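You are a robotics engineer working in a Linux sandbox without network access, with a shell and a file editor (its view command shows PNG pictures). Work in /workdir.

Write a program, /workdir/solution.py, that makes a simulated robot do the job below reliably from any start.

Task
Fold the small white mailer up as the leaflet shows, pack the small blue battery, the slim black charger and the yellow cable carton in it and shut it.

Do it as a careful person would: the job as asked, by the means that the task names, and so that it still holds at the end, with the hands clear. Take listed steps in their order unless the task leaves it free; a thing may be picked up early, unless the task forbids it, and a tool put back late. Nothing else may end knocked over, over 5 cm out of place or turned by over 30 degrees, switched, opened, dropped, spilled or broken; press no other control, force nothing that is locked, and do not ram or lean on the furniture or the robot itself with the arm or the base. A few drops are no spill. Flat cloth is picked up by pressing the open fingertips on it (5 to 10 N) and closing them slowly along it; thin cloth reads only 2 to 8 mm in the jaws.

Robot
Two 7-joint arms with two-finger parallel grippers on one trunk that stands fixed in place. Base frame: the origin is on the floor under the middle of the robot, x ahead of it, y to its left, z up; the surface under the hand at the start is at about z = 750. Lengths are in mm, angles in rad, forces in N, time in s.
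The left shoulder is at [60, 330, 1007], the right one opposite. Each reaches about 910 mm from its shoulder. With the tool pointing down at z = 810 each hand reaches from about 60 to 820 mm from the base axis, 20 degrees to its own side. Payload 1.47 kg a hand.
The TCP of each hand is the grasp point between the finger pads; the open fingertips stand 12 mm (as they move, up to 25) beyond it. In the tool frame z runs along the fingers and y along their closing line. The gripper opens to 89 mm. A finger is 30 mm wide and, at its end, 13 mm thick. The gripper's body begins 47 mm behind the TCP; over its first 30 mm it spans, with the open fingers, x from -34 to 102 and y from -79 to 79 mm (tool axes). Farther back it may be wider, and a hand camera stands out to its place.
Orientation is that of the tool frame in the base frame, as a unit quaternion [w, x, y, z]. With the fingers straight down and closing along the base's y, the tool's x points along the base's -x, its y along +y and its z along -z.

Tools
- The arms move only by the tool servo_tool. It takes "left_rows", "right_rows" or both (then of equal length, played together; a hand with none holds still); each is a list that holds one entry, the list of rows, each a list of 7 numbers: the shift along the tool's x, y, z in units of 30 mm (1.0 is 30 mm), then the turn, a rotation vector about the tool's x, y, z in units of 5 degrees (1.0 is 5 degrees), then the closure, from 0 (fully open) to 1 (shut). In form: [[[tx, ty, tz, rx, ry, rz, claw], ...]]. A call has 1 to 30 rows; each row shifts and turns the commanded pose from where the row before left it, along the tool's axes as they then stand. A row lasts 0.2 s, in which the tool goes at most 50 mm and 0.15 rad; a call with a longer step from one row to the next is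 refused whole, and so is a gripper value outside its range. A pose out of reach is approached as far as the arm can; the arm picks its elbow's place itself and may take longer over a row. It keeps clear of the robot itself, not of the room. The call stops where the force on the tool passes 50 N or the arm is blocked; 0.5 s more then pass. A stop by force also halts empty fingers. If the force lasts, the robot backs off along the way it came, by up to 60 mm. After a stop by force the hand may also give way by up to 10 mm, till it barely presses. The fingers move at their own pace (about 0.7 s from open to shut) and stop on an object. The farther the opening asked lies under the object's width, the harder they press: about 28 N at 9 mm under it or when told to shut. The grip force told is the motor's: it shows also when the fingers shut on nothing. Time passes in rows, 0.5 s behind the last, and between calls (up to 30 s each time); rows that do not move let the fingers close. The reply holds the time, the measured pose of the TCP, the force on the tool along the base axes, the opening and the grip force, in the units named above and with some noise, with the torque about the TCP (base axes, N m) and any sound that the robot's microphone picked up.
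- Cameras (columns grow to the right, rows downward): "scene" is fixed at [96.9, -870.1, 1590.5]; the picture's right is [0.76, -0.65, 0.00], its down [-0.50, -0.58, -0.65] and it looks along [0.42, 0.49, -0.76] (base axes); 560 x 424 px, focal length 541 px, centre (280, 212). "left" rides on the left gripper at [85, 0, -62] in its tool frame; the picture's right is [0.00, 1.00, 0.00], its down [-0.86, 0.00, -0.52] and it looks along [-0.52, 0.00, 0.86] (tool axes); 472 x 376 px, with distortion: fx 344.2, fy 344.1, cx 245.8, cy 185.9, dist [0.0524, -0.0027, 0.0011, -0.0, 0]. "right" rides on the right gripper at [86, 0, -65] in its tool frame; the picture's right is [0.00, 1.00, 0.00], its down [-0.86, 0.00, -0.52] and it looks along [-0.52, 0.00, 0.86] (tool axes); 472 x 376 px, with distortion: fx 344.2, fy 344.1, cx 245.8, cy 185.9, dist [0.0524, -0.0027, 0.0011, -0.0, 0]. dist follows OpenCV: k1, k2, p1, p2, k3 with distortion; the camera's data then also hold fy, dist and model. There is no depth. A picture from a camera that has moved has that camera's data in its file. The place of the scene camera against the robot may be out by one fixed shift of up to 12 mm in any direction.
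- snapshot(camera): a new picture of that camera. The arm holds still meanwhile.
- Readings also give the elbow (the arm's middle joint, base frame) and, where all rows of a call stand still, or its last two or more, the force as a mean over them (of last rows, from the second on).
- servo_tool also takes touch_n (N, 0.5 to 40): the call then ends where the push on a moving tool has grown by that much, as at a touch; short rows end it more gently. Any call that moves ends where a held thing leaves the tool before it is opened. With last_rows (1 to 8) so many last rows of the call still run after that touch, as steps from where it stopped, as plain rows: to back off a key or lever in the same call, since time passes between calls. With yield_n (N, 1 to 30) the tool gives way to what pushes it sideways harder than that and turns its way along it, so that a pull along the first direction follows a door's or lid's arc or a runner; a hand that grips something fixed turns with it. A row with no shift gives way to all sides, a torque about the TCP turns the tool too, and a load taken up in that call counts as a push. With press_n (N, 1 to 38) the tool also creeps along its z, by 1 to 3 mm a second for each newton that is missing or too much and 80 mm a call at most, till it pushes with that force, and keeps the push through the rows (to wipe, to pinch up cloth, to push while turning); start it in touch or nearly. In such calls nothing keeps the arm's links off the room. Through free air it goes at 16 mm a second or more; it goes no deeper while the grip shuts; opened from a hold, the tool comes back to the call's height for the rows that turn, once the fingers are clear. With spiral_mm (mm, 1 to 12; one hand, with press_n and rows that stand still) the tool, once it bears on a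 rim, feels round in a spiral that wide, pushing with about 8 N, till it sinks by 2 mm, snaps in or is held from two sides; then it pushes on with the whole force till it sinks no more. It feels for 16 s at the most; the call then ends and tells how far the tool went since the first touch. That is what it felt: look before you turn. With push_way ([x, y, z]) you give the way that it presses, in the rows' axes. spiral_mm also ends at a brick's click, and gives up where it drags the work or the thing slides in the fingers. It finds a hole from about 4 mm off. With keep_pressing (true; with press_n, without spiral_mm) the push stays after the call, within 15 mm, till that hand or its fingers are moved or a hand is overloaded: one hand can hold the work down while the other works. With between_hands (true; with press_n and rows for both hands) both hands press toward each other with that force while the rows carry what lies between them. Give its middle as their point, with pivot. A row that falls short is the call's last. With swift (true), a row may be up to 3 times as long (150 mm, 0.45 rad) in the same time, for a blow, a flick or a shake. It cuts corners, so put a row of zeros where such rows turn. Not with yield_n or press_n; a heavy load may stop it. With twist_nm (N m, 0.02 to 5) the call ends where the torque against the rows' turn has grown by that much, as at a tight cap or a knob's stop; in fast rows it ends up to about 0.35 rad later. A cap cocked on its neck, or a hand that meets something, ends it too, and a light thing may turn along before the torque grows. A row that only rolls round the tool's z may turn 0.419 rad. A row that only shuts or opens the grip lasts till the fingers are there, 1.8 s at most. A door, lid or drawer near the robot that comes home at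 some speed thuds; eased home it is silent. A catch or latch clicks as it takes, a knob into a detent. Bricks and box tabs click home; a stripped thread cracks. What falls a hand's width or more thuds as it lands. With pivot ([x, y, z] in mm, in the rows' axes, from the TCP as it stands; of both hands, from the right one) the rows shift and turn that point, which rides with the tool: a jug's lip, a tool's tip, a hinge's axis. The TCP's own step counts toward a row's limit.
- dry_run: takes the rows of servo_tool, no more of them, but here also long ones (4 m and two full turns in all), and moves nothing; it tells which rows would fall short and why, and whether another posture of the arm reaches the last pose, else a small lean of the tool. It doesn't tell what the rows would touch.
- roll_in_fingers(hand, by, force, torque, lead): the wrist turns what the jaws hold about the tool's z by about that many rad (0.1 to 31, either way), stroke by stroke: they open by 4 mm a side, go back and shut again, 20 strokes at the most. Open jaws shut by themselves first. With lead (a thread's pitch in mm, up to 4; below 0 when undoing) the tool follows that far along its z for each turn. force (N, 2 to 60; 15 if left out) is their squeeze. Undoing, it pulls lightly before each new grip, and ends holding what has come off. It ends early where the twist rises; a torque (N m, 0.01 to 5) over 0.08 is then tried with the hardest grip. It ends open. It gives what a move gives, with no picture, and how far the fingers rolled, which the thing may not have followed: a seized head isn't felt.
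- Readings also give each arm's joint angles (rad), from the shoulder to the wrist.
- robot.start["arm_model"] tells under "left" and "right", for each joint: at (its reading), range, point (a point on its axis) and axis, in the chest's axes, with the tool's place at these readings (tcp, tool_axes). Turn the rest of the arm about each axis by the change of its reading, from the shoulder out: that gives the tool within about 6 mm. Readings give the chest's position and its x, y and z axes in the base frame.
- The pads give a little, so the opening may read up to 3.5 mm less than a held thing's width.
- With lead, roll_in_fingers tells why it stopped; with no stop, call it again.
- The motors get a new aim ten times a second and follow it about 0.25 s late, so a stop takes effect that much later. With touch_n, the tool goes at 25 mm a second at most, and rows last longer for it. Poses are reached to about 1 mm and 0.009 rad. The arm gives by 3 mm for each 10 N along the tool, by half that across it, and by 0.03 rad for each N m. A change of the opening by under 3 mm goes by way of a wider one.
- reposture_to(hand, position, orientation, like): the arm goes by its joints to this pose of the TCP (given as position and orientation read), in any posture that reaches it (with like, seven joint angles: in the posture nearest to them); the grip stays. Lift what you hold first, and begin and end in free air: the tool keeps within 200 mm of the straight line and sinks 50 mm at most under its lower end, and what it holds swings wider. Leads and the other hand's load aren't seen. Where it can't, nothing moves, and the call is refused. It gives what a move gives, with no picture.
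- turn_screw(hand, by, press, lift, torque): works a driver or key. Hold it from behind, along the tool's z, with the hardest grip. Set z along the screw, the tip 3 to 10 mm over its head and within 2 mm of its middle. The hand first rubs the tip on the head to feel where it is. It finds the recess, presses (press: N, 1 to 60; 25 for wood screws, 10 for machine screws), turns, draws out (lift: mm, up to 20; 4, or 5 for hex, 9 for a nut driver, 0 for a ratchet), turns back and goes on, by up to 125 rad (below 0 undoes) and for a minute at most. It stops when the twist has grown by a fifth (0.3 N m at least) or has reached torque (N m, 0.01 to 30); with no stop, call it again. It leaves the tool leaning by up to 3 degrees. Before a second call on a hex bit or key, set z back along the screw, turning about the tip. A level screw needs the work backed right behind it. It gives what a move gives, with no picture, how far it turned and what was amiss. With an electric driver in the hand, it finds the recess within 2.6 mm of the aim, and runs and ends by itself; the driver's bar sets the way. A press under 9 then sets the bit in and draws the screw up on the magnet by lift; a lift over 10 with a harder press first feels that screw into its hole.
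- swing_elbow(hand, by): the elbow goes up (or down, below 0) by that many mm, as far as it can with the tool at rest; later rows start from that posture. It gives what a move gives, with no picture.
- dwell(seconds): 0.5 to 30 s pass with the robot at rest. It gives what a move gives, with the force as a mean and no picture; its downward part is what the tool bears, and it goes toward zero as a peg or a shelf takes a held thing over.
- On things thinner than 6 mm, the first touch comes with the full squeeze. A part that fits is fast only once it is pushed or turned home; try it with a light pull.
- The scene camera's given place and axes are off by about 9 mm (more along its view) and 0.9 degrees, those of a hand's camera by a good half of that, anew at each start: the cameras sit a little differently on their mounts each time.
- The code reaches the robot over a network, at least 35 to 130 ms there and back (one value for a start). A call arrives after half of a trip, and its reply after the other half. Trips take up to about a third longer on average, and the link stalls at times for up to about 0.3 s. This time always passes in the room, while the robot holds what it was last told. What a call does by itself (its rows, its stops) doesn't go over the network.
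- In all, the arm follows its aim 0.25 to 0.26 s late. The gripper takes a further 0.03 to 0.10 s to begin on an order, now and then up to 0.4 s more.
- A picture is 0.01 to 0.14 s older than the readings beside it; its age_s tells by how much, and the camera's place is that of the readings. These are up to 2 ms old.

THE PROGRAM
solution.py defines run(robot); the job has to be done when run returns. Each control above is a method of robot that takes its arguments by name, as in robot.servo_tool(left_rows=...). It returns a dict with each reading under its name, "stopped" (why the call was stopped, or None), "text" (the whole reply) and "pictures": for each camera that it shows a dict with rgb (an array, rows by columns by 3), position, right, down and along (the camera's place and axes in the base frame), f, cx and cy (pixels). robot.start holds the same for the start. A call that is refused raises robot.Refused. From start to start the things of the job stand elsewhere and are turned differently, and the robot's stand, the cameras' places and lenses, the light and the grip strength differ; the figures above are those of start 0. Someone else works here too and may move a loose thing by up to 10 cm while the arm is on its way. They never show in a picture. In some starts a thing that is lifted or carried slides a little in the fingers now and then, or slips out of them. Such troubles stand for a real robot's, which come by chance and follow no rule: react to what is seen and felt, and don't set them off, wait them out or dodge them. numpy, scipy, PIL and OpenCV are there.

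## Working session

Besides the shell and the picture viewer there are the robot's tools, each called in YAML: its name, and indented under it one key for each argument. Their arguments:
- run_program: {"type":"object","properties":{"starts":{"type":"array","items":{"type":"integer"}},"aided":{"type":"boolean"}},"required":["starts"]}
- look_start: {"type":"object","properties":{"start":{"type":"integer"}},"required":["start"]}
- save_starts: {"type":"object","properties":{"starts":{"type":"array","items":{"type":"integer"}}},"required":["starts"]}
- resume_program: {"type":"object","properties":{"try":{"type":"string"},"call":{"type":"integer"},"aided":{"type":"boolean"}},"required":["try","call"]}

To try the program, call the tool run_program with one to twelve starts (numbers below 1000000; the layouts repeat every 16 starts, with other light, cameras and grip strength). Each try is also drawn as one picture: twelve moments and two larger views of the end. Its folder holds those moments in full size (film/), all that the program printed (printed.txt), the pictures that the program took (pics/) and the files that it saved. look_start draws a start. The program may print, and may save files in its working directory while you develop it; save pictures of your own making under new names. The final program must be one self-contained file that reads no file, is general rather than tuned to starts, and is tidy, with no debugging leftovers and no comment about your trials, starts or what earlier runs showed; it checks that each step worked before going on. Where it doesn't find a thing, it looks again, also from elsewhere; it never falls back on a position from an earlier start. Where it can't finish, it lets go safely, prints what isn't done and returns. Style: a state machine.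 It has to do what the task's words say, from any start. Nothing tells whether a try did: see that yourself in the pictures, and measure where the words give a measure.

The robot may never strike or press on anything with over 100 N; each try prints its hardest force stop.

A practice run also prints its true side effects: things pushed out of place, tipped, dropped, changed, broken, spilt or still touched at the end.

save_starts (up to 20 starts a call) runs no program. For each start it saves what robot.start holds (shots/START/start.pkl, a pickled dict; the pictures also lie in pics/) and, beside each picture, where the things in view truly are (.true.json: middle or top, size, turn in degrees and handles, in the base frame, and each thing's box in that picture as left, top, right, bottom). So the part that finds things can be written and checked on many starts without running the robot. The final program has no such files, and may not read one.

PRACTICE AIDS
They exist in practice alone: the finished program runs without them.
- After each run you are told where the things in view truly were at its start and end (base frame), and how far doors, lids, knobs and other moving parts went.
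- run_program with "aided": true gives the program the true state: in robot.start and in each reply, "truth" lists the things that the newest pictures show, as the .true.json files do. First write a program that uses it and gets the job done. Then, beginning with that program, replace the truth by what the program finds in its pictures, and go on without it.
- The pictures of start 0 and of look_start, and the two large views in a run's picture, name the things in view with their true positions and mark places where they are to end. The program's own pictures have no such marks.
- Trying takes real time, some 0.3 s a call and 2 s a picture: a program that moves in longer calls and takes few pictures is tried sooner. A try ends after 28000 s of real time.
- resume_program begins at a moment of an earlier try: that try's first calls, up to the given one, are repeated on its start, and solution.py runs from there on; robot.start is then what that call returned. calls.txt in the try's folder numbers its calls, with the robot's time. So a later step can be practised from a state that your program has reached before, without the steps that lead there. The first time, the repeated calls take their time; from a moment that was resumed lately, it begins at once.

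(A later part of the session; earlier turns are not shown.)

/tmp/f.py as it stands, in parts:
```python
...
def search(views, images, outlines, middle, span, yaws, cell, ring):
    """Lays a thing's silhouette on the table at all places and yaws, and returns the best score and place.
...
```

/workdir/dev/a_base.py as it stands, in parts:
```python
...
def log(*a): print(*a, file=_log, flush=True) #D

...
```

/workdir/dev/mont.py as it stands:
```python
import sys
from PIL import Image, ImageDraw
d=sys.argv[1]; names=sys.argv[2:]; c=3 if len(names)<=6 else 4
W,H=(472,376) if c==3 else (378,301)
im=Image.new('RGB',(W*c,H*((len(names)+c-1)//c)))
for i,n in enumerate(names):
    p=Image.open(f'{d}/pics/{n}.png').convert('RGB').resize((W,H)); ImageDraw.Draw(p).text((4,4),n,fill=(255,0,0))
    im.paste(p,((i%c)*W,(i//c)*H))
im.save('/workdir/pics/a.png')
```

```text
truly, at the end (base frame, mm): small white mailer left wall top middle [380.0, 39.0, 815.0], turned to 85.0 degrees (shut 90.0, open 0.0); small white mailer left outer wall middle [380.0, 43.0, 783.0], turned to 89.6 degrees (shut 90.0, open 0.0); small white mailer left lid wing middle [384.0, 31.0, 789.0], turned to 89.9 degrees (shut 90.0, open 0.0); small white mailer left inner wall middle [380.0, 35.0, 784.0], turned to 94.3 degrees (shut 90.0, open 0.0); small white mailer left front ear middle [349.0, 39.0, 783.0], turned to 89.4 degrees (shut 90.0, open 0.0); small white mailer right wall top middle [381.0, -131.0, 814.0], turned to 94.8 degrees (shut 90.0, open 0.0); small white mailer lid middle [383.0, -46.0, 812.0], turned to 93.6 degrees (shut 90.0, open 0.0); small white mailer right outer wall middle [381.0, -134.0, 783.0], turned to 89.6 degrees (shut 90.0, open 0.0); small white mailer right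 lid wing middle [385.0, -123.0, 789.0], turned to 90.2 degrees (shut 90.0, open 0.0); small white mailer right front ear middle [349.0, -131.0, 783.0], turned to 89.4 degrees (shut 90.0, open 0.0); small white mailer right inner wall middle [381.0, -127.0, 783.0], turned to 84.5 degrees (shut 90.0, open 0.0); small white mailer back wall middle [433.0, -46.0, 783.0], turned to 89.0 degrees (shut 90.0, open 0.0); small white mailer tuck flap middle [333.0, -46.0, 782.0], turned to 85.6 degrees (shut 90.0, open 0.0); small white mailer front wall middle [327.0, -46.0, 783.0], turned to 85.1 degrees (shut 90.0, open 0.0); mailer leaflet middle [544.0, -620.0, 883.0], turned -90.0 degrees
truly, parts that move: small white mailer tuck flap turns from 90 (shut) to 0 (open) degrees: -0 at the start, -1 to 114.3 on the way, 85.6 at the end; small white mailer left lid wing turns from 90 (shut) to 0 (open) degrees: 0 at the start, 0 to 172 on the way, 89.9 at the end; small white mailer lid turns from 90 (shut) to 0 (open) degrees: -0 at the start, -5.7 to 93.7 on the way, 93.6 at the end; small white mailer right front ear turns from 90 (shut) to 0 (open) degrees: -0 at the start, -29 to 172 on the way, 89.4 at the end; small white mailer front wall turns from 90 (shut) to 0 (open) degrees: 0 at the start, 0 to 147.8 on the way, 85.1 at the end; small white mailer right lid wing turns from 90 (shut) to 0 (open) degrees: 0 at the start, 0 to 172 on the way, 90.2 at the end; small white mailer left back ear turns from 90 (shut) to 0 (open) degrees: 0 at the start, -36 to 172 on the way, 89.4 at the end; small white mailer back wall turns from 90 (shut) to 0 (open) degrees: -0 at the start, -0 to 151.3 on the way, 89 at the end
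Trouble in "pack the cable carton": the arm stopped (stopped (right hand): the held thing left the tool; the commanded pose is now the measured one)
The mailer is folded, packed and shut.

start 238: the program ran to its end; ended at 696 s after 346 calls; force stops 0; side effects: none; picture: runs/099_start238/film.png
truly, at the start (base frame, mm): small white mailer middle [480.0, -29.0, 751.0], turned -63.0 degrees; small blue battery middle [563.0, 220.0, 759.0], turned 41.0 degrees; small white mailer inside top [484.0, -27.0, 753.0], turned -63.0 degrees; slim black charger middle [561.0, -391.0, 758.0], turned 63.0 degrees; yellow cable carton middle [655.0, -299.0, 758.0], turned 7.0 degrees; small white mailer right inner wall middle [565.0, -198.0, 751.0], turned to -0.0 degrees (shut 90.0, open 0.0); small white mailer left wall top middle [411.0, 109.0, 751.0], turned to -0.0 degrees (shut 90.0, open 0.0); small white mailer right front ear middle [456.0, -162.0, 751.0], turned to -0.0 degrees (shut 90.0, open 0.0); small white mailer left outer wall middle [426.0, 78.0, 751.0], turned to -0.0 degrees (shut 90.0, open 0.0); small white mailer left inner wall middle [396.0, 140.0, 751.0], turned to -0.0 degrees (shut 90.0, open 0.0); small white mailer left back ear middle [505.0, 104.0, 751.0], turned to 0.0 degrees (shut 90.0, open 0.0); small white mailer right wall top middle [550.0, -168.0, 751.0], turned to -0.0 degrees (shut 90.0, open 0.0); small white mailer right outer wall middle [534.0, -136.0, 751.0], turned to -0.0 degrees (shut 90.0, open 0.0); small white mailer left front ear middle [359.0, 30.0, 751.0], turned to -0.0 degrees (shut 90.0, open 0.0); small white mailer left lid wing middle [582.0, 134.0, 751.0], turned to 0.0 degrees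 (shut 90.0, open 0.0); small white mailer back wall middle [555.0, 8.0, 751.0], turned to -0.0 degrees (shut 90.0, open 0.0)
truly, at the end (base frame, mm): small white mailer left wall top middle [383.0, 45.0, 815.0], turned to 87.9 degrees (shut 90.0, open 0.0); small white mailer left outer wall middle [383.0, 48.0, 783.0], turned to 89.6 degrees (shut 90.0, open 0.0); small white mailer left lid wing middle [386.0, 36.0, 789.0], turned to 90.3 degrees (shut 90.0, open 0.0); small white mailer left inner wall middle [383.0, 41.0, 784.0], turned to 91.5 degrees (shut 90.0, open 0.0); small white mailer left front ear middle [351.0, 45.0, 784.0], turned to 89.4 degrees (shut 90.0, open 0.0); small white mailer right wall top middle [382.0, -126.0, 814.0], turned to 93.0 degrees (shut 90.0, open 0.0); small white mailer lid middle [384.0, -41.0, 812.0], turned to 92.5 degrees (shut 90.0, open 0.0); small white mailer right outer wall middle [382.0, -129.0, 783.0], turned to 89.6 degrees (shut 90.0, open 0.0); small white mailer right lid wing middle [385.0, -117.0, 789.0], turned to 91.1 degrees (shut 90.0, open 0.0); small white mailer right front ear middle [350.0, -125.0, 784.0], turned to 89.4 degrees (shut 90.0, open 0.0); small white mailer right inner wall middle [382.0, -122.0, 784.0], turned to 86.4 degrees (shut 90.0, open 0.0); small white mailer back wall middle [434.0, -41.0, 783.0], turned to 90.2 degrees (shut 90.0, open 0.0); small white mailer tuck flap middle [334.0, -40.0, 782.0], turned to 86.9 degrees (shut 90.0, open 0.0); small white mailer front wall middle [328.0, -40.0, 783.0], turned to 84.5 degrees (shut 90.0, open 0.0)
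truly, parts that move: small white mailer right inner wall turns from 90 (shut) to 0 (open) degrees: -0 at the start, -0.1 to 108.7 on the way, 86.4 at the end; small white mailer left wall top turns from 90 (shut) to 0 (open) degrees: -0 at the start, -0 to 96.4 on the way, 87.9 at the end; small white mailer right front ear turns from 90 (shut) to 0 (open) degrees: -0 at the start, -1.4 to 172 on the way, 89.4 at the end; small white mailer left outer wall turns from 90 (shut) to 0 (open) degrees: -0 at the start, -0 to 90.7 on the way, 89.6 at the end; small white mailer left inner wall turns from 90 (shut) to 0 (open) degrees: -0 at the start, -0 to 101.2 on the way, 91.5 at the end; small white mailer left back ear turns from 90 (shut) to 0 (open) degrees: 0 at the start, -39.8 to 172 on the way, 89.4 at the end; small white mailer right wall top turns from 90 (shut) to 0 (open) degrees: -0 at the start, -1 to 95 on the way, 93 at the end; small white mailer right outer wall turns from 90 (shut) to 0 (open) degrees: -0 at the start, -0 to 90.8 on the way, 89.6 at the end
The mailer is folded, packed and shut.

start 239: the program ran to its end; ended at 697 s after 347 calls; force stops 0; side effects: none; picture: runs/099_start239/film.png
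truly, at the start (base frame, mm): small white mailer middle [478.0, 22.0, 751.0], turned -81.0 degrees; small blue battery middle [532.0, 260.0, 759.0], turned 156.0 degrees; small white mailer inside top [482.0, 23.0, 753.0], turned -81.0 degrees; slim black charger middle [591.0, -328.0, 758.0], turned 149.0 degrees; yellow cable carton middle [651.0, -177.0, 758.0], turned -46.0 degrees; small white mailer right inner wall middle [506.0, -164.0, 752.0], turned to 0.0 degrees (shut 90.0, open 0.0); small white mailer left wall top middle [454.0, 175.0, 752.0], turned to 0.0 degrees (shut 90.0, open 0.0); small white mailer left inner wall middle [449.0, 209.0, 752.0], turned to 0.0 degrees (shut 90.0, open 0.0); small white mailer right wall top middle [501.0, -131.0, 752.0], turned to 0.0 degrees (shut 90.0, open 0.0); small white mailer left outer wall middle [459.0, 141.0, 752.0], turned to 0.0 degrees (shut 90.0, open 0.0); small white mailer right front ear middle [413.0, -97.0, 751.0], turned to 0.0 degrees (shut 90.0, open 0.0); small white mailer left front ear middle [381.0, 116.0, 751.0], turned to 0.0 degrees (shut 90.0, open 0.0); small white mailer right outer wall middle [496.0, -96.0, 752.0], turned to 0.0 degrees (shut 90.0, open 0.0); small white mailer left back ear middle [542.0, 141.0, 751.0], turned to 0.0 degrees (shut 90.0, open 0.0); small white mailer front wall middle [396.0, 10.0, 751.0], turned to 0.0 degrees (shut 90.0, open 0.0); small white mailer right back ear middle [575.0, -72.0, 751.0], turned to 0.0 degrees (shut 90.0, open 0.0)
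truly, at the end (base frame, mm): small white mailer left wall top middle [374.0, 91.0, 815.0], turned to 86.0 degrees (shut 90.0, open 0.0); small white mailer left outer wall middle [375.0, 94.0, 783.0], turned to 89.6 degrees (shut 90.0, open 0.0); small white mailer left lid wing middle [376.0, 82.0, 789.0], turned to 90.3 degrees (shut 90.0, open 0.0); small white mailer left inner wall middle [374.0, 87.0, 784.0], turned to 93.3 degrees (shut 90.0, open 0.0); small white mailer left front ear middle [343.0, 91.0, 783.0], turned to 89.4 degrees (shut 90.0, open 0.0); small white mailer right wall top middle [371.0, -80.0, 814.0], turned to 94.7 degrees (shut 90.0, open 0.0); small white mailer lid middle [374.0, 5.0, 812.0], turned to 92.0 degrees (shut 90.0, open 0.0); small white mailer right outer wall middle [371.0, -83.0, 783.0], turned to 89.6 degrees (shut 90.0, open 0.0); small white mailer right lid wing middle [373.0, -71.0, 789.0], turned to 90.9 degrees (shut 90.0, open 0.0); small white mailer right front ear middle [340.0, -79.0, 783.0], turned to 89.4 degrees (shut 90.0, open 0.0); small white mailer right inner wall middle [371.0, -76.0, 783.0], turned to 84.6 degrees (shut 90.0, open 0.0); small white mailer back wall middle [424.0, 4.0, 783.0], turned to 90.7 degrees (shut 90.0, open 0.0); small white mailer tuck flap middle [324.0, 6.0, 782.0], turned to 87.4 degrees (shut 90.0, open 0.0); small white mailer front wall middle [319.0, 6.0, 783.0], turned to 85.0 degrees (shut 90.0, open 0.0)
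truly, parts that move: small white mailer right inner wall turns from 90 (shut) to 0 (open) degrees: 0 at the start, -0.1 to 106.1 on the way, 84.6 at the end; small white mailer left wall top turns from 90 (shut) to 0 (open) degrees: 0 at the start, -1.1 to 97 on the way, 86 at the end; small white mailer left inner wall turns from 90 (shut) to 0 (open) degrees: 0 at the start, -0.7 to 108.7 on the way, 93.3 at the end; small white mailer right wall top turns from 90 (shut) to 0 (open) degrees: 0 at the start, -1 to 96.1 on the way, 94.7 at the end; small white mailer left outer wall turns from 90 (shut) to 0 (open) degrees: 0 at the start, -0.1 to 90.5 on the way, 89.6 at the end; small white mailer right front ear turns from 90 (shut) to 0 (open) degrees: 0 at the start, -34.3 to 172 on the way, 89.4 at the end; small white mailer left front ear turns from 90 (shut) to 0 (open) degrees: 0 at the start, -34.3 to 172 on the way, 89.4 at the end; small white mailer right outer wall turns from 90 (shut) to 0 (open) degrees: 0 at the start, -0.2 to 90.6 on the way, 89.6 at the end
The mailer is folded, packed and shut.

start 240: the program ran to its end; ended at 721 s after 351 calls; force stops 0; side effects: none; picture: runs/099_start240/film.png
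truly, at the start (base frame, mm): small white mailer middle [433.0, -14.0, 751.0], turned -122.0 degrees; small blue battery middle [664.0, 162.0, 759.0], turned 31.0 degrees; small white mailer inside top [436.0, -17.0, 753.0], turned -122.0 degrees; slim black charger middle [604.0, -228.0, 758.0], turned -109.0 degrees; yellow cable carton middle [686.0, -320.0, 758.0], turned 59.0 degrees; small white mailer left front ear middle [420.0, 120.0, 751.0], turned to -0.0 degrees (shut 90.0, open 0.0); small white mailer left outer wall middle [496.0, 87.0, 751.0], turned to -0.0 degrees (shut 90.0, open 0.0); small white mailer left wall top middle [515.0, 117.0, 751.0], turned to -0.0 degrees (shut 90.0, open 0.0); small white mailer left inner wall middle [532.0, 146.0, 751.0], turned to -0.0 degrees (shut 90.0, open 0.0); small white mailer right lid wing middle [519.0, -186.0, 751.0], turned to 0.0 degrees (shut 90.0, open 0.0); small white mailer front wall middle [362.0, 29.0, 751.0], turned to 0.0 degrees (shut 90.0, open 0.0); small white mailer left back ear middle [559.0, 34.0, 751.0], turned to 0.0 degrees (shut 90.0, open 0.0); red switch of the socket block middle [430.0, 355.0, 778.0], turned to -12.0 degrees (shut -12.0, open 12.0); small white mailer tuck flap middle [638.0, -143.0, 751.0], turned to -0.0 degrees (shut 90.0, open 0.0); small white mailer right back ear middle [445.0, -149.0, 751.0], turned to 0.0 degrees (shut 90.0, open 0.0); small white mailer back wall middle [503.0, -59.0, 751.0], turned to -0.0 degrees (shut 90.0, open 0.0)
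truly, at the end (base frame, mm): small white mailer left wall top middle [383.0, 51.0, 815.0], turned to 90.0 degrees (shut 90.0, open 0.0); small white mailer left outer wall middle [383.0, 54.0, 783.0], turned to 89.5 degrees (shut 90.0, open 0.0); small white mailer left lid wing middle [387.0, 42.0, 789.0], turned to 90.8 degrees (shut 90.0, open 0.0); small white mailer left front ear middle [351.0, 51.0, 784.0], turned to 89.4 degrees (shut 90.0, open 0.0); small white mailer right wall top middle [380.0, -120.0, 814.0], turned to 92.8 degrees (shut 90.0, open 0.0); small white mailer lid middle [384.0, -35.0, 812.0], turned to 93.3 degrees (shut 90.0, open 0.0); small white mailer right outer wall middle [380.0, -123.0, 783.0], turned to 89.6 degrees (shut 90.0, open 0.0); small white mailer right lid wing middle [384.0, -111.0, 789.0], turned to 90.3 degrees (shut 90.0, open 0.0); small white mailer right front ear middle [348.0, -119.0, 784.0], turned to 89.4 degrees (shut 90.0, open 0.0); small white mailer right inner wall middle [380.0, -116.0, 784.0], turned to 86.5 degrees (shut 90.0, open 0.0); small white mailer back wall middle [434.0, -35.0, 783.0], turned to 89.3 degrees (shut 90.0, open 0.0); small white mailer tuck flap middle [334.0, -34.0, 782.0], turned to 85.9 degrees (shut 90.0, open 0.0); small white mailer front wall middle [327.0, -34.0, 783.0], turned to 84.4 degrees (shut 90.0, open 0.0); mailer leaflet middle [590.0, -623.0, 883.0], turned -96.0 degrees
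truly, parts that move: small white mailer left front ear turns from 90 (shut) to 0 (open) degrees: -0 at the start, -0 to 172 on the way, 89.4 at the end; small white mailer left outer wall turns from 90 (shut) to 0 (open) degrees: -0 at the start, -0 to 90.7 on the way, 89.5 at the end; small white mailer left wall top turns from 90 (shut) to 0 (open) degrees: -0 at the start, -0 to 96.8 on the way, 90 at the end; small white mailer left inner wall turns from 90 (shut) to 0 (open) degrees: -0 at the start, -0 to 103.2 on the way, 89.4 at the end; small white mailer right lid wing turns from 90 (shut) to 0 (open) degrees: 0 at the start, 0 to 172 on the way, 90.3 at the end; small white mailer front wall turns from 90 (shut) to 0 (open) degrees: 0 at the start, 0 to 132.6 on the way, 84.4 at the end; small white mailer left back ear turns from 90 (shut) to 0 (open) degrees: 0 at the start, -39.4 to 172 on the way, 89.4 at the end; red switch of the socket block turns from -12 (shut) to 12 (open) degrees: -12 at the start, -12 to -12 on the way, -12 at the end
The mailer is folded, packed and shut.

start 241: the program ran to its end; ended at 719 s after 345 calls; force stops 0; side effects: none; picture: runs/099_start241/film.png
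truly, at the start (base frame, mm): small white mailer middle [592.0, -20.0, 751.0], turned 159.0 degrees; small blue battery middle [719.0, 205.0, 759.0], turned -171.0 degrees; small white mailer inside top [591.0, -24.0, 753.0], turned 159.0 degrees; slim black charger middle [636.0, -304.0, 758.0], turned 56.0 degrees; yellow cable carton middle [799.0, -206.0, 758.0], turned -159.0 degrees; small white mailer right inner wall middle [416.0, 47.0, 751.0], turned to -0.0 degrees (shut 90.0, open 0.0); small white mailer right wall top middle [448.0, 35.0, 751.0], turned to -0.0 degrees (shut 90.0, open 0.0); small white mailer right front ear middle [521.0, 94.0, 751.0], turned to -0.0 degrees (shut 90.0, open 0.0); small white mailer right outer wall middle [480.0, 22.0, 751.0], turned to -0.0 degrees (shut 90.0, open 0.0); small white mailer right lid wing middle [440.0, -138.0, 751.0], turned to 0.0 degrees (shut 90.0, open 0.0); small white mailer tuck flap middle [507.0, -247.0, 751.0], turned to -0.0 degrees (shut 90.0, open 0.0); small white mailer right back ear middle [463.0, -58.0, 751.0], turned to 0.0 degrees (shut 90.0, open 0.0); small white mailer lid middle [534.0, -174.0, 751.0], turned to -0.0 degrees (shut 90.0, open 0.0); small white mailer front wall middle [622.0, 57.0, 751.0], turned to 0.0 degrees (shut 90.0, open 0.0); small white mailer back wall middle [563.0, -98.0, 751.0], turned to -0.0 degrees (shut 90.0, open 0.0); small white mailer left lid wing middle [628.0, -209.0, 751.0], turned to 0.0 degrees (shut 90.0, open 0.0)
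truly, at the end (base frame, mm): small white mailer left wall top middle [455.0, 99.0, 815.0], turned to 88.3 degrees (shut 90.0, open 0.0); small white mailer left outer wall middle [455.0, 103.0, 783.0], turned to 89.6 degrees (shut 90.0, open 0.0); small white mailer left lid wing middle [457.0, 91.0, 789.0], turned to 90.1 degrees (shut 90.0, open 0.0); small white mailer left inner wall middle [455.0, 96.0, 784.0], turned to 91.1 degrees (shut 90.0, open 0.0); small white mailer left front ear middle [423.0, 100.0, 784.0], turned to 89.4 degrees (shut 90.0, open 0.0); small white mailer right wall top middle [453.0, -71.0, 814.0], turned to 92.4 degrees (shut 90.0, open 0.0); small white mailer lid middle [455.0, 14.0, 812.0], turned to 92.2 degrees (shut 90.0, open 0.0); small white mailer right outer wall middle [453.0, -74.0, 783.0], turned to 89.6 degrees (shut 90.0, open 0.0); small white mailer right lid wing middle [456.0, -63.0, 789.0], turned to 90.2 degrees (shut 90.0, open 0.0); small white mailer right front ear middle [421.0, -71.0, 784.0], turned to 89.5 degrees (shut 90.0, open 0.0); small white mailer right inner wall middle [453.0, -67.0, 784.0], turned to 87.0 degrees (shut 90.0, open 0.0); small white mailer back wall middle [505.0, 14.0, 783.0], turned to 90.4 degrees (shut 90.0, open 0.0); small white mailer tuck flap middle [405.0, 15.0, 782.0], turned to 87.1 degrees (shut 90.0, open 0.0); small white mailer front wall middle [399.0, 15.0, 783.0], turned to 84.3 degrees (shut 90.0, open 0.0)
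truly, parts that move: small white mailer right inner wall turns from 90 (shut) to 0 (open) degrees: -0 at the start, -0.1 to 108.4 on the way, 87 at the end; small white mailer right wall top turns from 90 (shut) to 0 (open) degrees: -0 at the start, -1.1 to 94.8 on the way, 92.4 at the end; small white mailer right front ear turns from 90 (shut) to 0 (open) degrees: -0 at the start, -29.2 to 172 on the way, 89.5 at the end; small white mailer right outer wall turns from 90 (shut) to 0 (open) degrees: -0 at the start, -0 to 90.8 on the way, 89.6 at the end; small white mailer right lid wing turns from 90 (shut) to 0 (open) degrees: 0 at the start, 0 to 172 on the way, 90.2 at the end; small white mailer tuck flap turns from 90 (shut) to 0 (open) degrees: -0 at the start, -0.6 to 109.2 on the way, 87.1 at the end; small white mailer right back ear turns from 90 (shut) to 0 (open) degrees: 0 at the start, -40.5 to 172 on the way, 89.4 at the end; small white mailer lid turns from 90 (shut) to 0 (open) degrees: -0 at the start, -6 to 92.2 on the way, 92.2 at the end
The mailer is folded, packed and shut.
```

```bash
cd /workdir; cat dev/sheet.py; python3 dev/sheet.py 099; cp pics/a.png pics/b.png; sed -n 1,75p runs/099_start234/calls.txt | sed 's/_tool//; s/_to//' | tr '\n' ';'; ls runs/099_start234/pics/*.png | sed 's/.*\///; s/.png//' | head -30 | tr '\n' ' '
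```

```text
"""sheet.py 078 : the last look into the box and the last picture of each try"""
import sys,glob,json,cv2,numpy as np
ims=[]
for r in sorted(glob.glob(f'/workdir/runs/{sys.argv[1]}_*'),key=lambda r:int(r.split('start')[1])):
    fs=sorted(f for f in glob.glob(r+'/pics/*.png') if 'scene' not in f); down=[f for f in fs if json.load(open(f[:-4]+'.json'))['along'][2]<-0.97]
    a=cv2.imread(down[-1])[90:330,96:396]; b=cv2.imread(fs[-1])[70:310,156:336]
    im=np.hstack([a,b]); cv2.putText(im,r.split('start')[1],(4,20),0,.7,(0,255,255),2); ims.append(im)
ims+=[ims[0]*0]*(-len(ims)%3); cv2.imwrite('/workdir/pics/a.png',np.vstack([np.hstack(ims[i:i+3]) for i in range(0,len(ims),3)]))
1 1.4 s reposture;2 2.7 s reposture;3 4.7 s reposture;4 4.7 s snapshot;5 4.8 s snapshot;6 11.2 s reposture;7 17.6 s reposture;8 17.7 s snapshot;9 17.8 s snapshot;10 32.2 s servo;11 35.2 s servo;12 35.3 s snapshot;13 36.7 s servo;14 37.5 s servo;15 39.8 s servo;16 41.2 s servo;17 42.2 s servo;18 42.3 s snapshot;19 44.9 s servo;20 45.9 s servo;21 46.9 s servo;22 47.9 s servo;23 49.1 s servo;24 50.3 s servo;25 51.5 s servo;26 52.7 s servo;27 53.9 s servo;28 55.1 s servo;29 56.2 s servo;30 57.8 s servo;31 61.2 s servo;32 62.4 s servo;33 63.5 s servo;34 65.5 s servo;35 66.7 s servo;36 68.1 s servo;37 70.0 s servo;38 71.4 s servo;39 72.8 s servo;40 75.4 s servo;41 76.5 s servo;42 76.6 s snapshot;43 78.5 s servo;44 79.8 s servo;45 81.2 s servo;46 82.4 s servo;47 83.8 s servo;48 88.4 s reposture;49 89.9 s servo;50 95.6 s reposture;51 95.7 s snapshot;52 95.7 s snapshot;53 102.1 s reposture;54 108.5 s reposture;55 108.6 s snapshot;56 108.7 s snapshot;57 116.5 s servo;58 120.3 s servo;59 120.4 s snapshot;60 122.2 s servo;61 122.9 s servo;62 125.4 s servo;63 126.8 s servo;64 127.8 s servo;65 127.9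 s snapshot;66 130.6 s servo;67 132.4 s servo;68 133.4 s servo;69 134.4 s servo;70 135.3 s servo;71 136.3 s servo;72 137.3 s servo;73 138.3 s servo;74 139.3 s servo;75 140.3 s servo;000_left 000_right 000_scene 004_left 005_right 010_left 011_right 015_right 022_right 052_right 064_left 065_right 070_left 071_right 075_right 082_right 103_right 114_left 115_right 119_left 120_right 124_right 131_right 141_left 142_right 146_left 147_right 151_right 157_right 168_left 
```

View /workdir/pics/b.png

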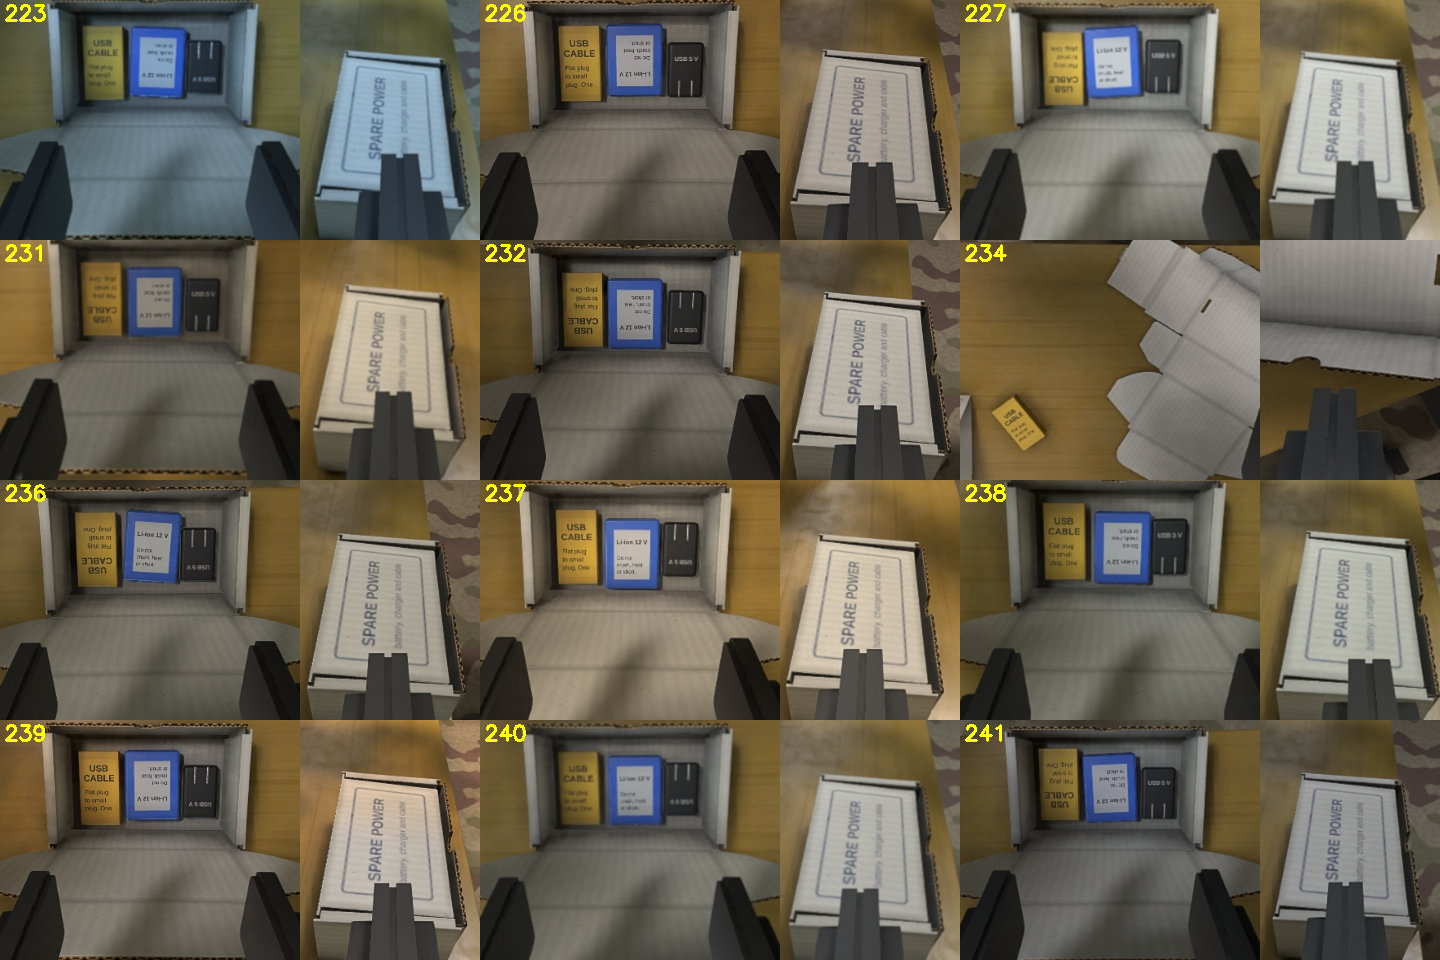

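```bash
cd /workdir; python3 - <<'E'
import re,glob
for f in sorted(glob.glob('runs/0[678]*/log.txt')):
    L=open(f).read().split('\n')
    try: a=next(i for i,l in enumerate(L) if l.startswith('== fold the front')); b=next(i for i,l in enumerate(L) if l.startswith('== break'))
    except StopIteration: continue
    s=int(f.split('start')[1].split('/')[0]); pl=[l for l in L[a:b] if l.startswith('plan')][0]
    w='r' if "worker='right'" in pl else 'l'; o='l' if w=='r' else 'r'
    out=[]
    for l in L[a:b]:
        if '] down' in l or '] over' in l:
            g=lambda h:re.search(' '+h+r'\([^)]*\)F\(([^)]*)\)',l).group(1)
            fw=re.search(r'fw=(\d+)',l); out.append(f"{g(w).split()[2]}/({g(o)}){fw.group(1) if fw else ''}")
    if s%16 in (0,3,10,7) or any('ODD' in l for l in L[a:b]): print(f[5:8],s%16,w,re.sub(r'.*side=','',pl)[:62],'|',' '.join(out), sum('ODD' in l for l in L[a:b]))
E
```

```text
064 0 r 1, azimuth=150, lift=(90, 18, 0), pinch=180) [78. 77. 77. 28.  | 2/(-0 5 30)128 15/(0 6 31)131 21/(-0 8 29)132 0
064 7 r 1, azimuth=150, lift=(270, 6, 15), pinch=180) [141.  29.  92.  | 1/(0 5 34)129 11/(1 6 33)133 16/(0 6 34)134 22/(-0 8 32)136 0/(-1 2 27)130 11/(-2 1 28)132 16/(-2 2 27)133 19/(-0 4 28)138 17/(-0 0 27)146 1
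065 0 r 1, azimuth=150, lift=(90, 18, 0), pinch=180) [78. 77. 77. 28.  | 0/(0 9 28)128 20/(1 10 28)131 0
065 7 r 1, azimuth=150, lift=(270, 6, 15), pinch=180) [141.  29.  92.  | 0/(0 7 34)129 12/(0 8 32)132 16/(1 8 32)133 22/(0 8 33)134 0
067 3 l -1, azimuth=150, lift=(90, 18, 0), pinch=180) [91. 91. 96. 71. | 1/(-1 4 33)130 16/(-1 6 32)133 25/(0 7 31)134 0
067 10 r 1, azimuth=150, lift=(90, 18, 0), pinch=180) [140.  37.  93.   | 0/(1 6 34)127 10/(1 8 34)132 16/(1 7 33)134 22/(-0 8 30)135 0
068 0 r 1, azimuth=150, lift=(90, 18, 0), pinch=180) [77. 77. 77. 28.  | 0/(1 5 32)130 13/(1 6 30)134 19/(0 9 31)138 15/(1 6 32)145 18/(1 6 32)149 0
068 7 r 1, azimuth=150, lift=(270, 6, 15), pinch=180) [141.  30.  93.  | 0/(0 7 32)126 13/(2 8 32)129 17/(2 8 33)130 23/(1 9 30)130 0
070 0 r 1, azimuth=150, lift=(90, 18, 0), pinch=180) [76. 77. 77. 28.  | 0/(2 8 31)130 17/(1 10 32)133 24/(1 11 31)134 0
070 3 l -1, azimuth=150, lift=(90, 18, 0), pinch=180) [92. 92. 97. 71. | 1/(-3 8 32)128 14/(-3 8 30)132 18/(-2 9 31)133 25/(-1 10 30)134 0
070 7 r 1, azimuth=150, lift=(270, 6, 15), pinch=180) [141.  29.  93.  | 0/(0 8 30)127 13/(1 7 31)128 20/(-0 9 29)129 0
070 10 r 1, azimuth=150, lift=(90, 18, 0), pinch=180) [142.  36.  92.   | 0/(0 7 31)129 10/(-1 8 29)134 17/(-0 8 30)135 17/(-0 8 31)142 17/(0 7 31)148 0
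076 3 l -1, azimuth=150, lift=(90, 18, 0), pinch=180) [91. 92. 97. 71. | -0/(-0 6 33)129 14/(-0 8 32)133 22/(-1 9 31)135 0
076 7 r 1, azimuth=150, lift=(270, 6, 15), pinch=180) [141.  29.  93.  | 2/(1 6 33)128 11/(1 6 32)130 18/(0 7 32)131 23/(0 8 32)132 0
076 10 r 1, azimuth=150, lift=(90, 18, 0), pinch=180) [141.  36.  93.   | -0/(1 3 36)132 7/(1 4 35)137 12/(0 4 34)142 14/(0 4 34)145 17/(0 3 35)149 0
079 10 r 1, azimuth=150, lift=(90, 18, 0), pinch=180) [139.  37.  93.   | 0/(1 6 31)129 10/(1 8 30)134 17/(1 9 30)136 15/(1 8 30)143 17/(0 7 30)148 0
079 3 l -1, azimuth=150, lift=(90, 18, 0), pinch=180) [92. 92. 96. 71. | 0/(0 6 32)127 14/(0 7 31)131 18/(1 7 30)132 26/(0 8 30)133 0
080 0 r 1, azimuth=150, lift=(90, 18, 0), pinch=180) [77. 77. 77. 30.  | -1/(-0 5 31)129 14/(0 7 29)132 20/(-1 7 30)133 0
080 3 l -1, azimuth=150, lift=(90, 18, 0), pinch=180) [93. 91. 96. 71. | -0/(1 6 33)129 10/(0 8 31)134 19/(1 8 30)135 15/(1 7 31)144 18/(1 6 32)148 0
080 7 r 1, azimuth=150, lift=(270, 6, 15), pinch=180) [141.  29.  93.  | 1/(2 4 35)126 12/(2 5 34)128 17/(1 5 34)128 22/(1 6 33)129 0
080 10 r 1, azimuth=150, lift=(90, 18, 0), pinch=180) [141.  36.  92.   | 0/(1 6 31)130 18/(0 9 31)133 21/(1 10 30)134 0
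```

```bash
cd /workdir; python3 dev/mont.py runs/099_start234 015_right 022_right 052_right 075_right 082_right 103_right; ls runs/099_start234/film
```

```text
00_0s.png
01_32s.png
02_50s.png
03_75s.png
04_96s.png
05_117s.png
06_138s.png
07_165s.png
08_203s.png
09_259s.png
10_312s.png
11_357s.png
```

View /workdir/pics/a.png

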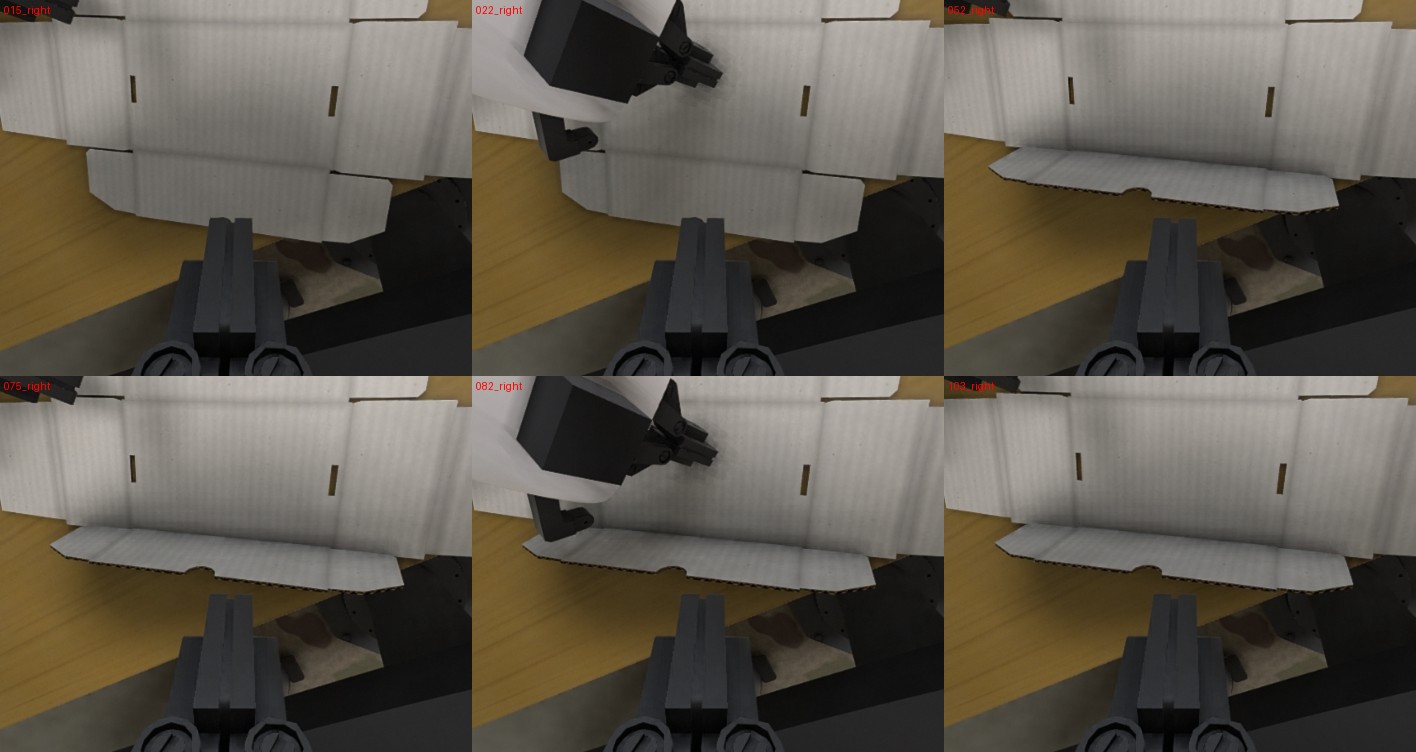

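```bash
cd /workdir; cat > solution.py <<'E'
def run(robot):
    print('\n'.join(l[:200] for l in robot.start['text'].split('\n') if not l.startswith('chest')))
E
```

```text
(no output)
```

resume_program:
  try: "099_start234"
  call: 33

```text
start 234: the program ran to its end; ended at 64 s after 0 calls; force stops 0; side effects: spares mailer is still touched; spares mailer front is still touched; picture: runs/100_start234/film.png
truly, at the start (base frame, mm): small white mailer middle [409.0, 86.0, 751.0], turned -121.0 degrees; small blue battery middle [665.0, 170.0, 759.0], turned -147.0 degrees; small white mailer inside top [412.0, 84.0, 753.0], turned -121.0 degrees; slim black charger middle [704.0, -88.0, 758.0], turned -147.0 degrees; yellow cable carton middle [539.0, -253.0, 758.0], turned 126.0 degrees; small white mailer left wall top middle [489.0, 218.0, 751.0], turned to -0.0 degrees (shut 90.0, open 0.0); small white mailer left inner wall middle [507.0, 247.0, 751.0], turned to -0.0 degrees (shut 90.0, open 0.0); small white mailer left front ear middle [395.0, 220.0, 751.0], turned to -0.0 degrees (shut 90.0, open 0.0); small white mailer left outer wall middle [471.0, 189.0, 751.0], turned to -0.0 degrees (shut 90.0, open 0.0); small white mailer left back ear middle [534.0, 136.0, 751.0], turned to 0.0 degrees (shut 90.0, open 0.0); red switch of the socket block middle [430.0, 455.0, 778.0], turned to -12.0 degrees (shut -12.0, open 12.0); small white mailer right lid wing middle [498.0, -85.0, 751.0], turned to 0.0 degrees (shut 90.0, open 0.0); small white mailer front wall middle [338.0, 129.0, 751.0], turned to 0.0 degrees (shut 90.0, open 0.0); small white mailer right back ear middle [423.0, -48.0, 751.0], turned to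 0.0 degrees (shut 90.0, open 0.0); small white mailer right inner wall middle [311.0, -76.0, 751.0], turned to -0.0 degrees (shut 90.0, open 0.0); small white mailer right wall top middle [329.0, -47.0, 751.0], turned to -0.0 degrees (shut 90.0, open 0.0)
truly, at the end (base frame, mm): small white mailer middle [409.0, 86.0, 751.0], turned -121.0 degrees; small blue battery middle [665.0, 170.0, 759.0], turned -147.0 degrees; small white mailer inside top [412.0, 84.0, 753.0], turned -121.0 degrees; small white mailer front wall middle [385.0, 100.0, 772.0], turned to 138.1 degrees (shut 90.0, open 0.0); small white mailer right front ear middle [328.0, 9.0, 773.0], turned to -5.0 degrees (shut 90.0, open 0.0); small white mailer back wall middle [480.0, 43.0, 751.0], turned to 0.0 degrees (shut 90.0, open 0.0); small white mailer right outer wall middle [347.0, -17.0, 752.0], turned to 0.1 degrees (shut 90.0, open 0.0); small white mailer left front ear middle [438.0, 194.0, 773.0], turned to -5.0 degrees (shut 90.0, open 0.0); small white mailer right wall top middle [329.0, -47.0, 752.0], turned to -0.0 degrees (shut 90.0, open 0.0); small white mailer left outer wall middle [471.0, 189.0, 752.0], turned to 0.0 degrees (shut 90.0, open 0.0); small white mailer left back ear middle [534.0, 136.0, 752.0], turned to 0.0 degrees (shut 90.0, open 0.0); small white mailer right back ear middle [424.0, -48.0, 752.0], turned to 0.0 degrees (shut 90.0, open 0.0); small white mailer lid middle [550.0, 1.0, 752.0], turned to -0.0 degrees (shut 90.0, open 0.0); small white mailer right inner wall middle [312.0, -76.0, 752.0], turned to -0.0 degrees (shut 90.0, open 0.0); small white mailer left wall top middle [489.0, 219.0, 752.0], turned to -0.0 degrees (shut 90.0, open 0.0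); small white mailer left lid wing middle [601.0, 87.0, 752.0], turned to -0.0 degrees (shut 90.0, open 0.0)
truly, parts that move: small white mailer left wall top turns from 90 (shut) to 0 (open) degrees: -0 at the start, -0 to -0 on the way, -0 at the end; small white mailer left inner wall turns from 90 (shut) to 0 (open) degrees: -0 at the start, -0 to -0 on the way, -0 at the end; small white mailer left front ear turns from 90 (shut) to 0 (open) degrees: -0 at the start, -5 to -0 on the way, -5 at the end; small white mailer left outer wall turns from 90 (shut) to 0 (open) degrees: -0 at the start, -0 to 0.1 on the way, 0 at the end; small white mailer left back ear turns from 90 (shut) to 0 (open) degrees: 0 at the start, 0 to 0 on the way, 0 at the end; red switch of the socket block turns from -12 (shut) to 12 (open) degrees: -12 at the start, -12 to -12 on the way, -12 at the end; small white mailer right lid wing turns from 90 (shut) to 0 (open) degrees: 0 at the start, 0 to 0 on the way, 0 at the end; small white mailer front wall turns from 90 (shut) to 0 (open) degrees: 0 at the start, 0 to 138.1 on the way, 138.1 at the end
clock: 64.0
left_position: [429.4, 74.6, 780.6]
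left_orientation: [0.058, 0.949, 0.24, -0.198]
left_ft_force: [8.7, -4.4, 30.3]
left_torque: [0.22, 0.09, -0.35]
left_width: 0.0
left_gripper_force: 18.1
left_joint angles: [0.335, 0.4, 0.131, 2.103, 0.375, 0.913, 0.686]
left_elbow: [212.7, 269.3, 1256.7]
right_position: [351.5, 58.7, 804.9]
right_orientation: [0.043, 0.95, -0.267, 0.158]
right_ft_force: [-5.5, -3.5, 19.5]
right_torque: [-0.32, -0.27, -0.14]
right_width: 0.3
right_gripper_force: 18.0
right_joint angles: [0.78, 0.33, 0.265, 2.149, -0.611, 0.773, 2.046]
right_elbow: [152.9, -222.1, 1267.6]
right joints allow a turn about the tool's z of: [1.047, -5.411]
```

```bash
cd /workdir; cp dev/final_v6.py solution.py; ls runs/100*/ runs/100*/film
```

```text
runs/100_start234/:
calls.txt
film
film.png
printed.txt
solution.py

runs/100_start234/film:
00_0s.png
01_11s.png
02_18s.png
03_18s.png
04_32s.png
05_38s.png
06_46s.png
07_51s.png
08_57s.png
09_57s.png
10_63s.png
11_64s.png
```

```bash
cd /workdir; python3 - <<'E'
import re,glob
for f in sorted(glob.glob('runs/0[78][09]*/log.txt')):
    L=open(f).read().split('\n')
    try: a=next(i for i,l in enumerate(L) if l.startswith('== fold the front')); b=next(i for i,l in enumerate(L) if l.startswith('== break'))
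    except StopIteration: continue
    s=int(f.split('start')[1].split('/')[0]); pl=[l for l in L[a:b] if l.startswith('plan')][0]
    w='r' if "worker='right'" in pl else 'l'; o='l' if w=='r' else 'r'
    out=[]
    for l in L[a:b]:
        if '] down' in l or '] rest' in l:
            g=lambda h:re.search(' '+h+r'\([^)]*\)F\(([^)]*)\)',l).group(1)
            fw=re.search(r'fw=(\d+)',l); out.append(f"{g(w).split()[2]}/{g(o).split()[2]}:{fw.group(1) if fw else ''}")
    if s%16 not in (0,3,10,7): print(f[5:8],s%16,w,re.sub(r'.*azimuth=','',pl)[:24],'|',' '.join(out))
E
cat > solution.py <<'E'
def run(robot):
    print('\n'.join(l[:200] for l in robot.start['text'].split('\n') if not l.startswith('chest') and 'joint' not in l))
E
```

```text
070 2 r 110, lift=(90, 18, 0), p | 8/32:138 11/32:143 14/32:146 18/32:150 -0/-0:83
070 4 l 110, lift=(90, 18, 0), p | 6/30:137 9/31:140 13/32:144 18/31:148 0/1:82
070 5 l 110, lift=(90, 18, 0), p | 6/31:136 9/31:140 12/31:144 17/30:148 0/-1:81
070 11 l 150, lift=(90, 18, 0), p | 14/28:134 18/27:138 14/29:145 16/29:149 0/-0:83
070 12 l 110, lift=(90, 18, 0), p | 8/32:137 11/31:141 14/30:144 20/30:148 0/0:82
070 13 l 95, lift=(90, 18, 0), pi | 7/33:137 10/33:141 12/33:144 16/32:148 -0/-1:81
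070 14 l 150, lift=(90, 18, 0), p | 13/29:134 21/30:135 1/-0:73
070 15 l 110, lift=(90, 18, 0), p | 7/30:138 12/30:143 16/31:147 18/30:150 -1/-0:83
079 9 r 110, lift=(90, 18, 0), p | 8/31:138 9/32:142 13/32:145 14/31:148 0/0:82
079 1 l 110, lift=(90, 18, 0), p | 7/29:137 9/30:141 13/30:144 16/31:148 -0/1:82
079 2 r 110, lift=(90, 18, 0), p | 7/31:138 11/31:141 14/31:146 18/30:150 -0/-0:82
079 5 l 110, lift=(90, 18, 0), p | 7/31:137 9/32:141 12/31:144 17/30:149 -0/-1:82
079 6 r 110, lift=(90, 18, 15),  | 6/30:136 9/30:140 12/30:143 14/30:147 -0/0:81
079 8 r 110, lift=(90, 18, 0), p | 7/29:137 10/28:141 12/28:145 16/28:150 -1/0:83
079 9 r 110, lift=(90, 18, 0), p | 6/33:136 10/33:142 13/31:145 15/33:148 -0/0:82
079 11 l 150, lift=(90, 18, 0), p | 15/32:131 21/30:133 -1/-1:73
079 13 l 95, lift=(90, 18, 0), pi | 5/32:136 9/32:140 11/32:143 15/32:147 0/0:82
079 15 l 110, lift=(90, 18, 0), p | 7/31:137 10/32:141 15/29:146 18/29:148 1/0:82
080 9 r 110, lift=(90, 18, 0), p | 6/34:136 9/33:140 11/34:145 14/32:148 0/-0:82
080 1 l 110, lift=(90, 18, 0), p | 6/32:136 10/32:140 12/32:143 15/32:147 0/1:81
080 2 r 110, lift=(90, 18, 0), p | 7/33:137 10/33:141 15/32:145 20/31:148 -1/-1:82
080 4 l 110, lift=(90, 18, 0), p | 8/32:137 10/32:141 14/31:145 19/31:149 1/-0:82
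080 5 l 110, lift=(90, 18, 0), p | 7/33:137 11/32:142 14/32:145 19/31:149 -1/0:82
080 6 r 110, lift=(90, 18, 15),  | 7/31:138 10/31:141 11/31:144 14/29:148 0/0:82
080 8 r 110, lift=(90, 18, 0), p | 8/31:137 10/31:142 13/32:145 16/31:149 -0/-1:82
080 9 r 110, lift=(90, 18, 0), p | 8/32:138 10/32:141 12/32:145 14/32:148 -1/-0:82
```

resume_program:
  try: "099_start234"
  call: 34

```text
start 234: the program ran to its end; ended at 66 s after 0 calls; force stops 0; side effects: spares mailer is still touched; spares mailer front is still touched; picture: runs/101_start234/film.png
truly, at the start (base frame, mm): small white mailer middle [409.0, 86.0, 751.0], turned -121.0 degrees; small blue battery middle [665.0, 170.0, 759.0], turned -147.0 degrees; small white mailer inside top [412.0, 84.0, 753.0], turned -121.0 degrees; slim black charger middle [704.0, -88.0, 758.0], turned -147.0 degrees; yellow cable carton middle [539.0, -253.0, 758.0], turned 126.0 degrees; small white mailer left wall top middle [489.0, 218.0, 751.0], turned to -0.0 degrees (shut 90.0, open 0.0); small white mailer left inner wall middle [507.0, 247.0, 751.0], turned to -0.0 degrees (shut 90.0, open 0.0); small white mailer left front ear middle [395.0, 220.0, 751.0], turned to -0.0 degrees (shut 90.0, open 0.0); small white mailer left outer wall middle [471.0, 189.0, 751.0], turned to -0.0 degrees (shut 90.0, open 0.0); small white mailer left back ear middle [534.0, 136.0, 751.0], turned to 0.0 degrees (shut 90.0, open 0.0); red switch of the socket block middle [430.0, 455.0, 778.0], turned to -12.0 degrees (shut -12.0, open 12.0); small white mailer right lid wing middle [498.0, -85.0, 751.0], turned to 0.0 degrees (shut 90.0, open 0.0); small white mailer front wall middle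 [338.0, 129.0, 751.0], turned to 0.0 degrees (shut 90.0, open 0.0); small white mailer right back ear middle [423.0, -48.0, 751.0], turned to 0.0 degrees (shut 90.0, open 0.0); small white mailer right inner wall middle [311.0, -76.0, 751.0], turned to -0.0 degrees (shut 90.0, open 0.0); small white mailer right wall top middle [329.0, -47.0, 751.0], turned to -0.0 degrees (shut 90.0, open 0.0)
truly, at the end (base frame, mm): small white mailer middle [409.0, 86.0, 751.0], turned -121.0 degrees; small blue battery middle [665.0, 170.0, 759.0], turned -147.0 degrees; small white mailer inside top [412.0, 84.0, 753.0], turned -121.0 degrees; small white mailer front wall middle [385.0, 100.0, 772.0], turned to 138.5 degrees (shut 90.0, open 0.0); small white mailer back wall middle [480.0, 43.0, 751.0], turned to 0.0 degrees (shut 90.0, open 0.0); small white mailer left front ear middle [437.0, 194.0, 774.0], turned to -7.6 degrees (shut 90.0, open 0.0); small white mailer right front ear middle [327.0, 10.0, 774.0], turned to -7.6 degrees (shut 90.0, open 0.0); small white mailer left outer wall middle [471.0, 189.0, 752.0], turned to 0.0 degrees (shut 90.0, open 0.0); small white mailer left back ear middle [534.0, 136.0, 752.0], turned to 0.0 degrees (shut 90.0, open 0.0); small white mailer right outer wall middle [347.0, -17.0, 752.0], turned to 0.1 degrees (shut 90.0, open 0.0); small white mailer right back ear middle [424.0, -48.0, 752.0], turned to 0.0 degrees (shut 90.0, open 0.0); small white mailer left wall top middle [488.0, 219.0, 752.0], turned to -0.0 degrees (shut 90.0, open 0.0); small white mailer right wall top middle [329.0, -47.0, 752.0], turned to -0.0 degrees (shut 90.0, open 0.0); small white mailer left lid wing middle [601.0, 87.0, 752.0],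 turned to -0.0 degrees (shut 90.0, open 0.0); small white mailer left inner wall middle [506.0, 248.0, 752.0], turned to -0.0 degrees (shut 90.0, open 0.0); small white mailer right inner wall middle [312.0, -76.0, 752.0], turned to -0.0 degrees (shut 90.0, open 0.0)
truly, parts that move: small white mailer left wall top turns from 90 (shut) to 0 (open) degrees: -0 at the start, -0 to -0 on the way, -0 at the end; small white mailer left inner wall turns from 90 (shut) to 0 (open) degrees: -0 at the start, -0 to -0 on the way, -0 at the end; small white mailer left front ear turns from 90 (shut) to 0 (open) degrees: -0 at the start, -7.6 to -0 on the way, -7.6 at the end; small white mailer left outer wall turns from 90 (shut) to 0 (open) degrees: -0 at the start, -0 to -0 on the way, 0 at the end; small white mailer left back ear turns from 90 (shut) to 0 (open) degrees: 0 at the start, 0 to 0 on the way, 0 at the end; red switch of the socket block turns from -12 (shut) to 12 (open) degrees: -12 at the start, -12 to -12 on the way, -12 at the end; small white mailer right lid wing turns from 90 (shut) to 0 (open) degrees: 0 at the start, 0 to 0 on the way, 0 at the end; small white mailer front wall turns from 90 (shut) to 0 (open) degrees: 0 at the start, 0 to 138.5 on the way, 138.5 at the end
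clock: 66.0
left_position: [429.3, 74.7, 780.7]
left_orientation: [0.058, 0.949, 0.241, -0.197]
left_ft_force: [7.5, -4.0, 31.5]
left_torque: [0.27, 0.06, -0.23]
left_width: 0.0
left_gripper_force: 18.1
left_elbow: [211.7, 269.3, 1256.7]
right_position: [295.3, 100.4, 849.6]
right_orientation: [0.043, 0.952, -0.263, 0.152]
right_ft_force: [-0.3, 0.4, -0.1]
right_torque: [-0.01, -0.01, -0.02]
right_width: 0.3
right_gripper_force: 17.6
right_elbow: [130.9, -223.1, 1274.6]
```

```bash
cd /workdir; cp dev/final_v6.py solution.py
```

```text
(no output)
```

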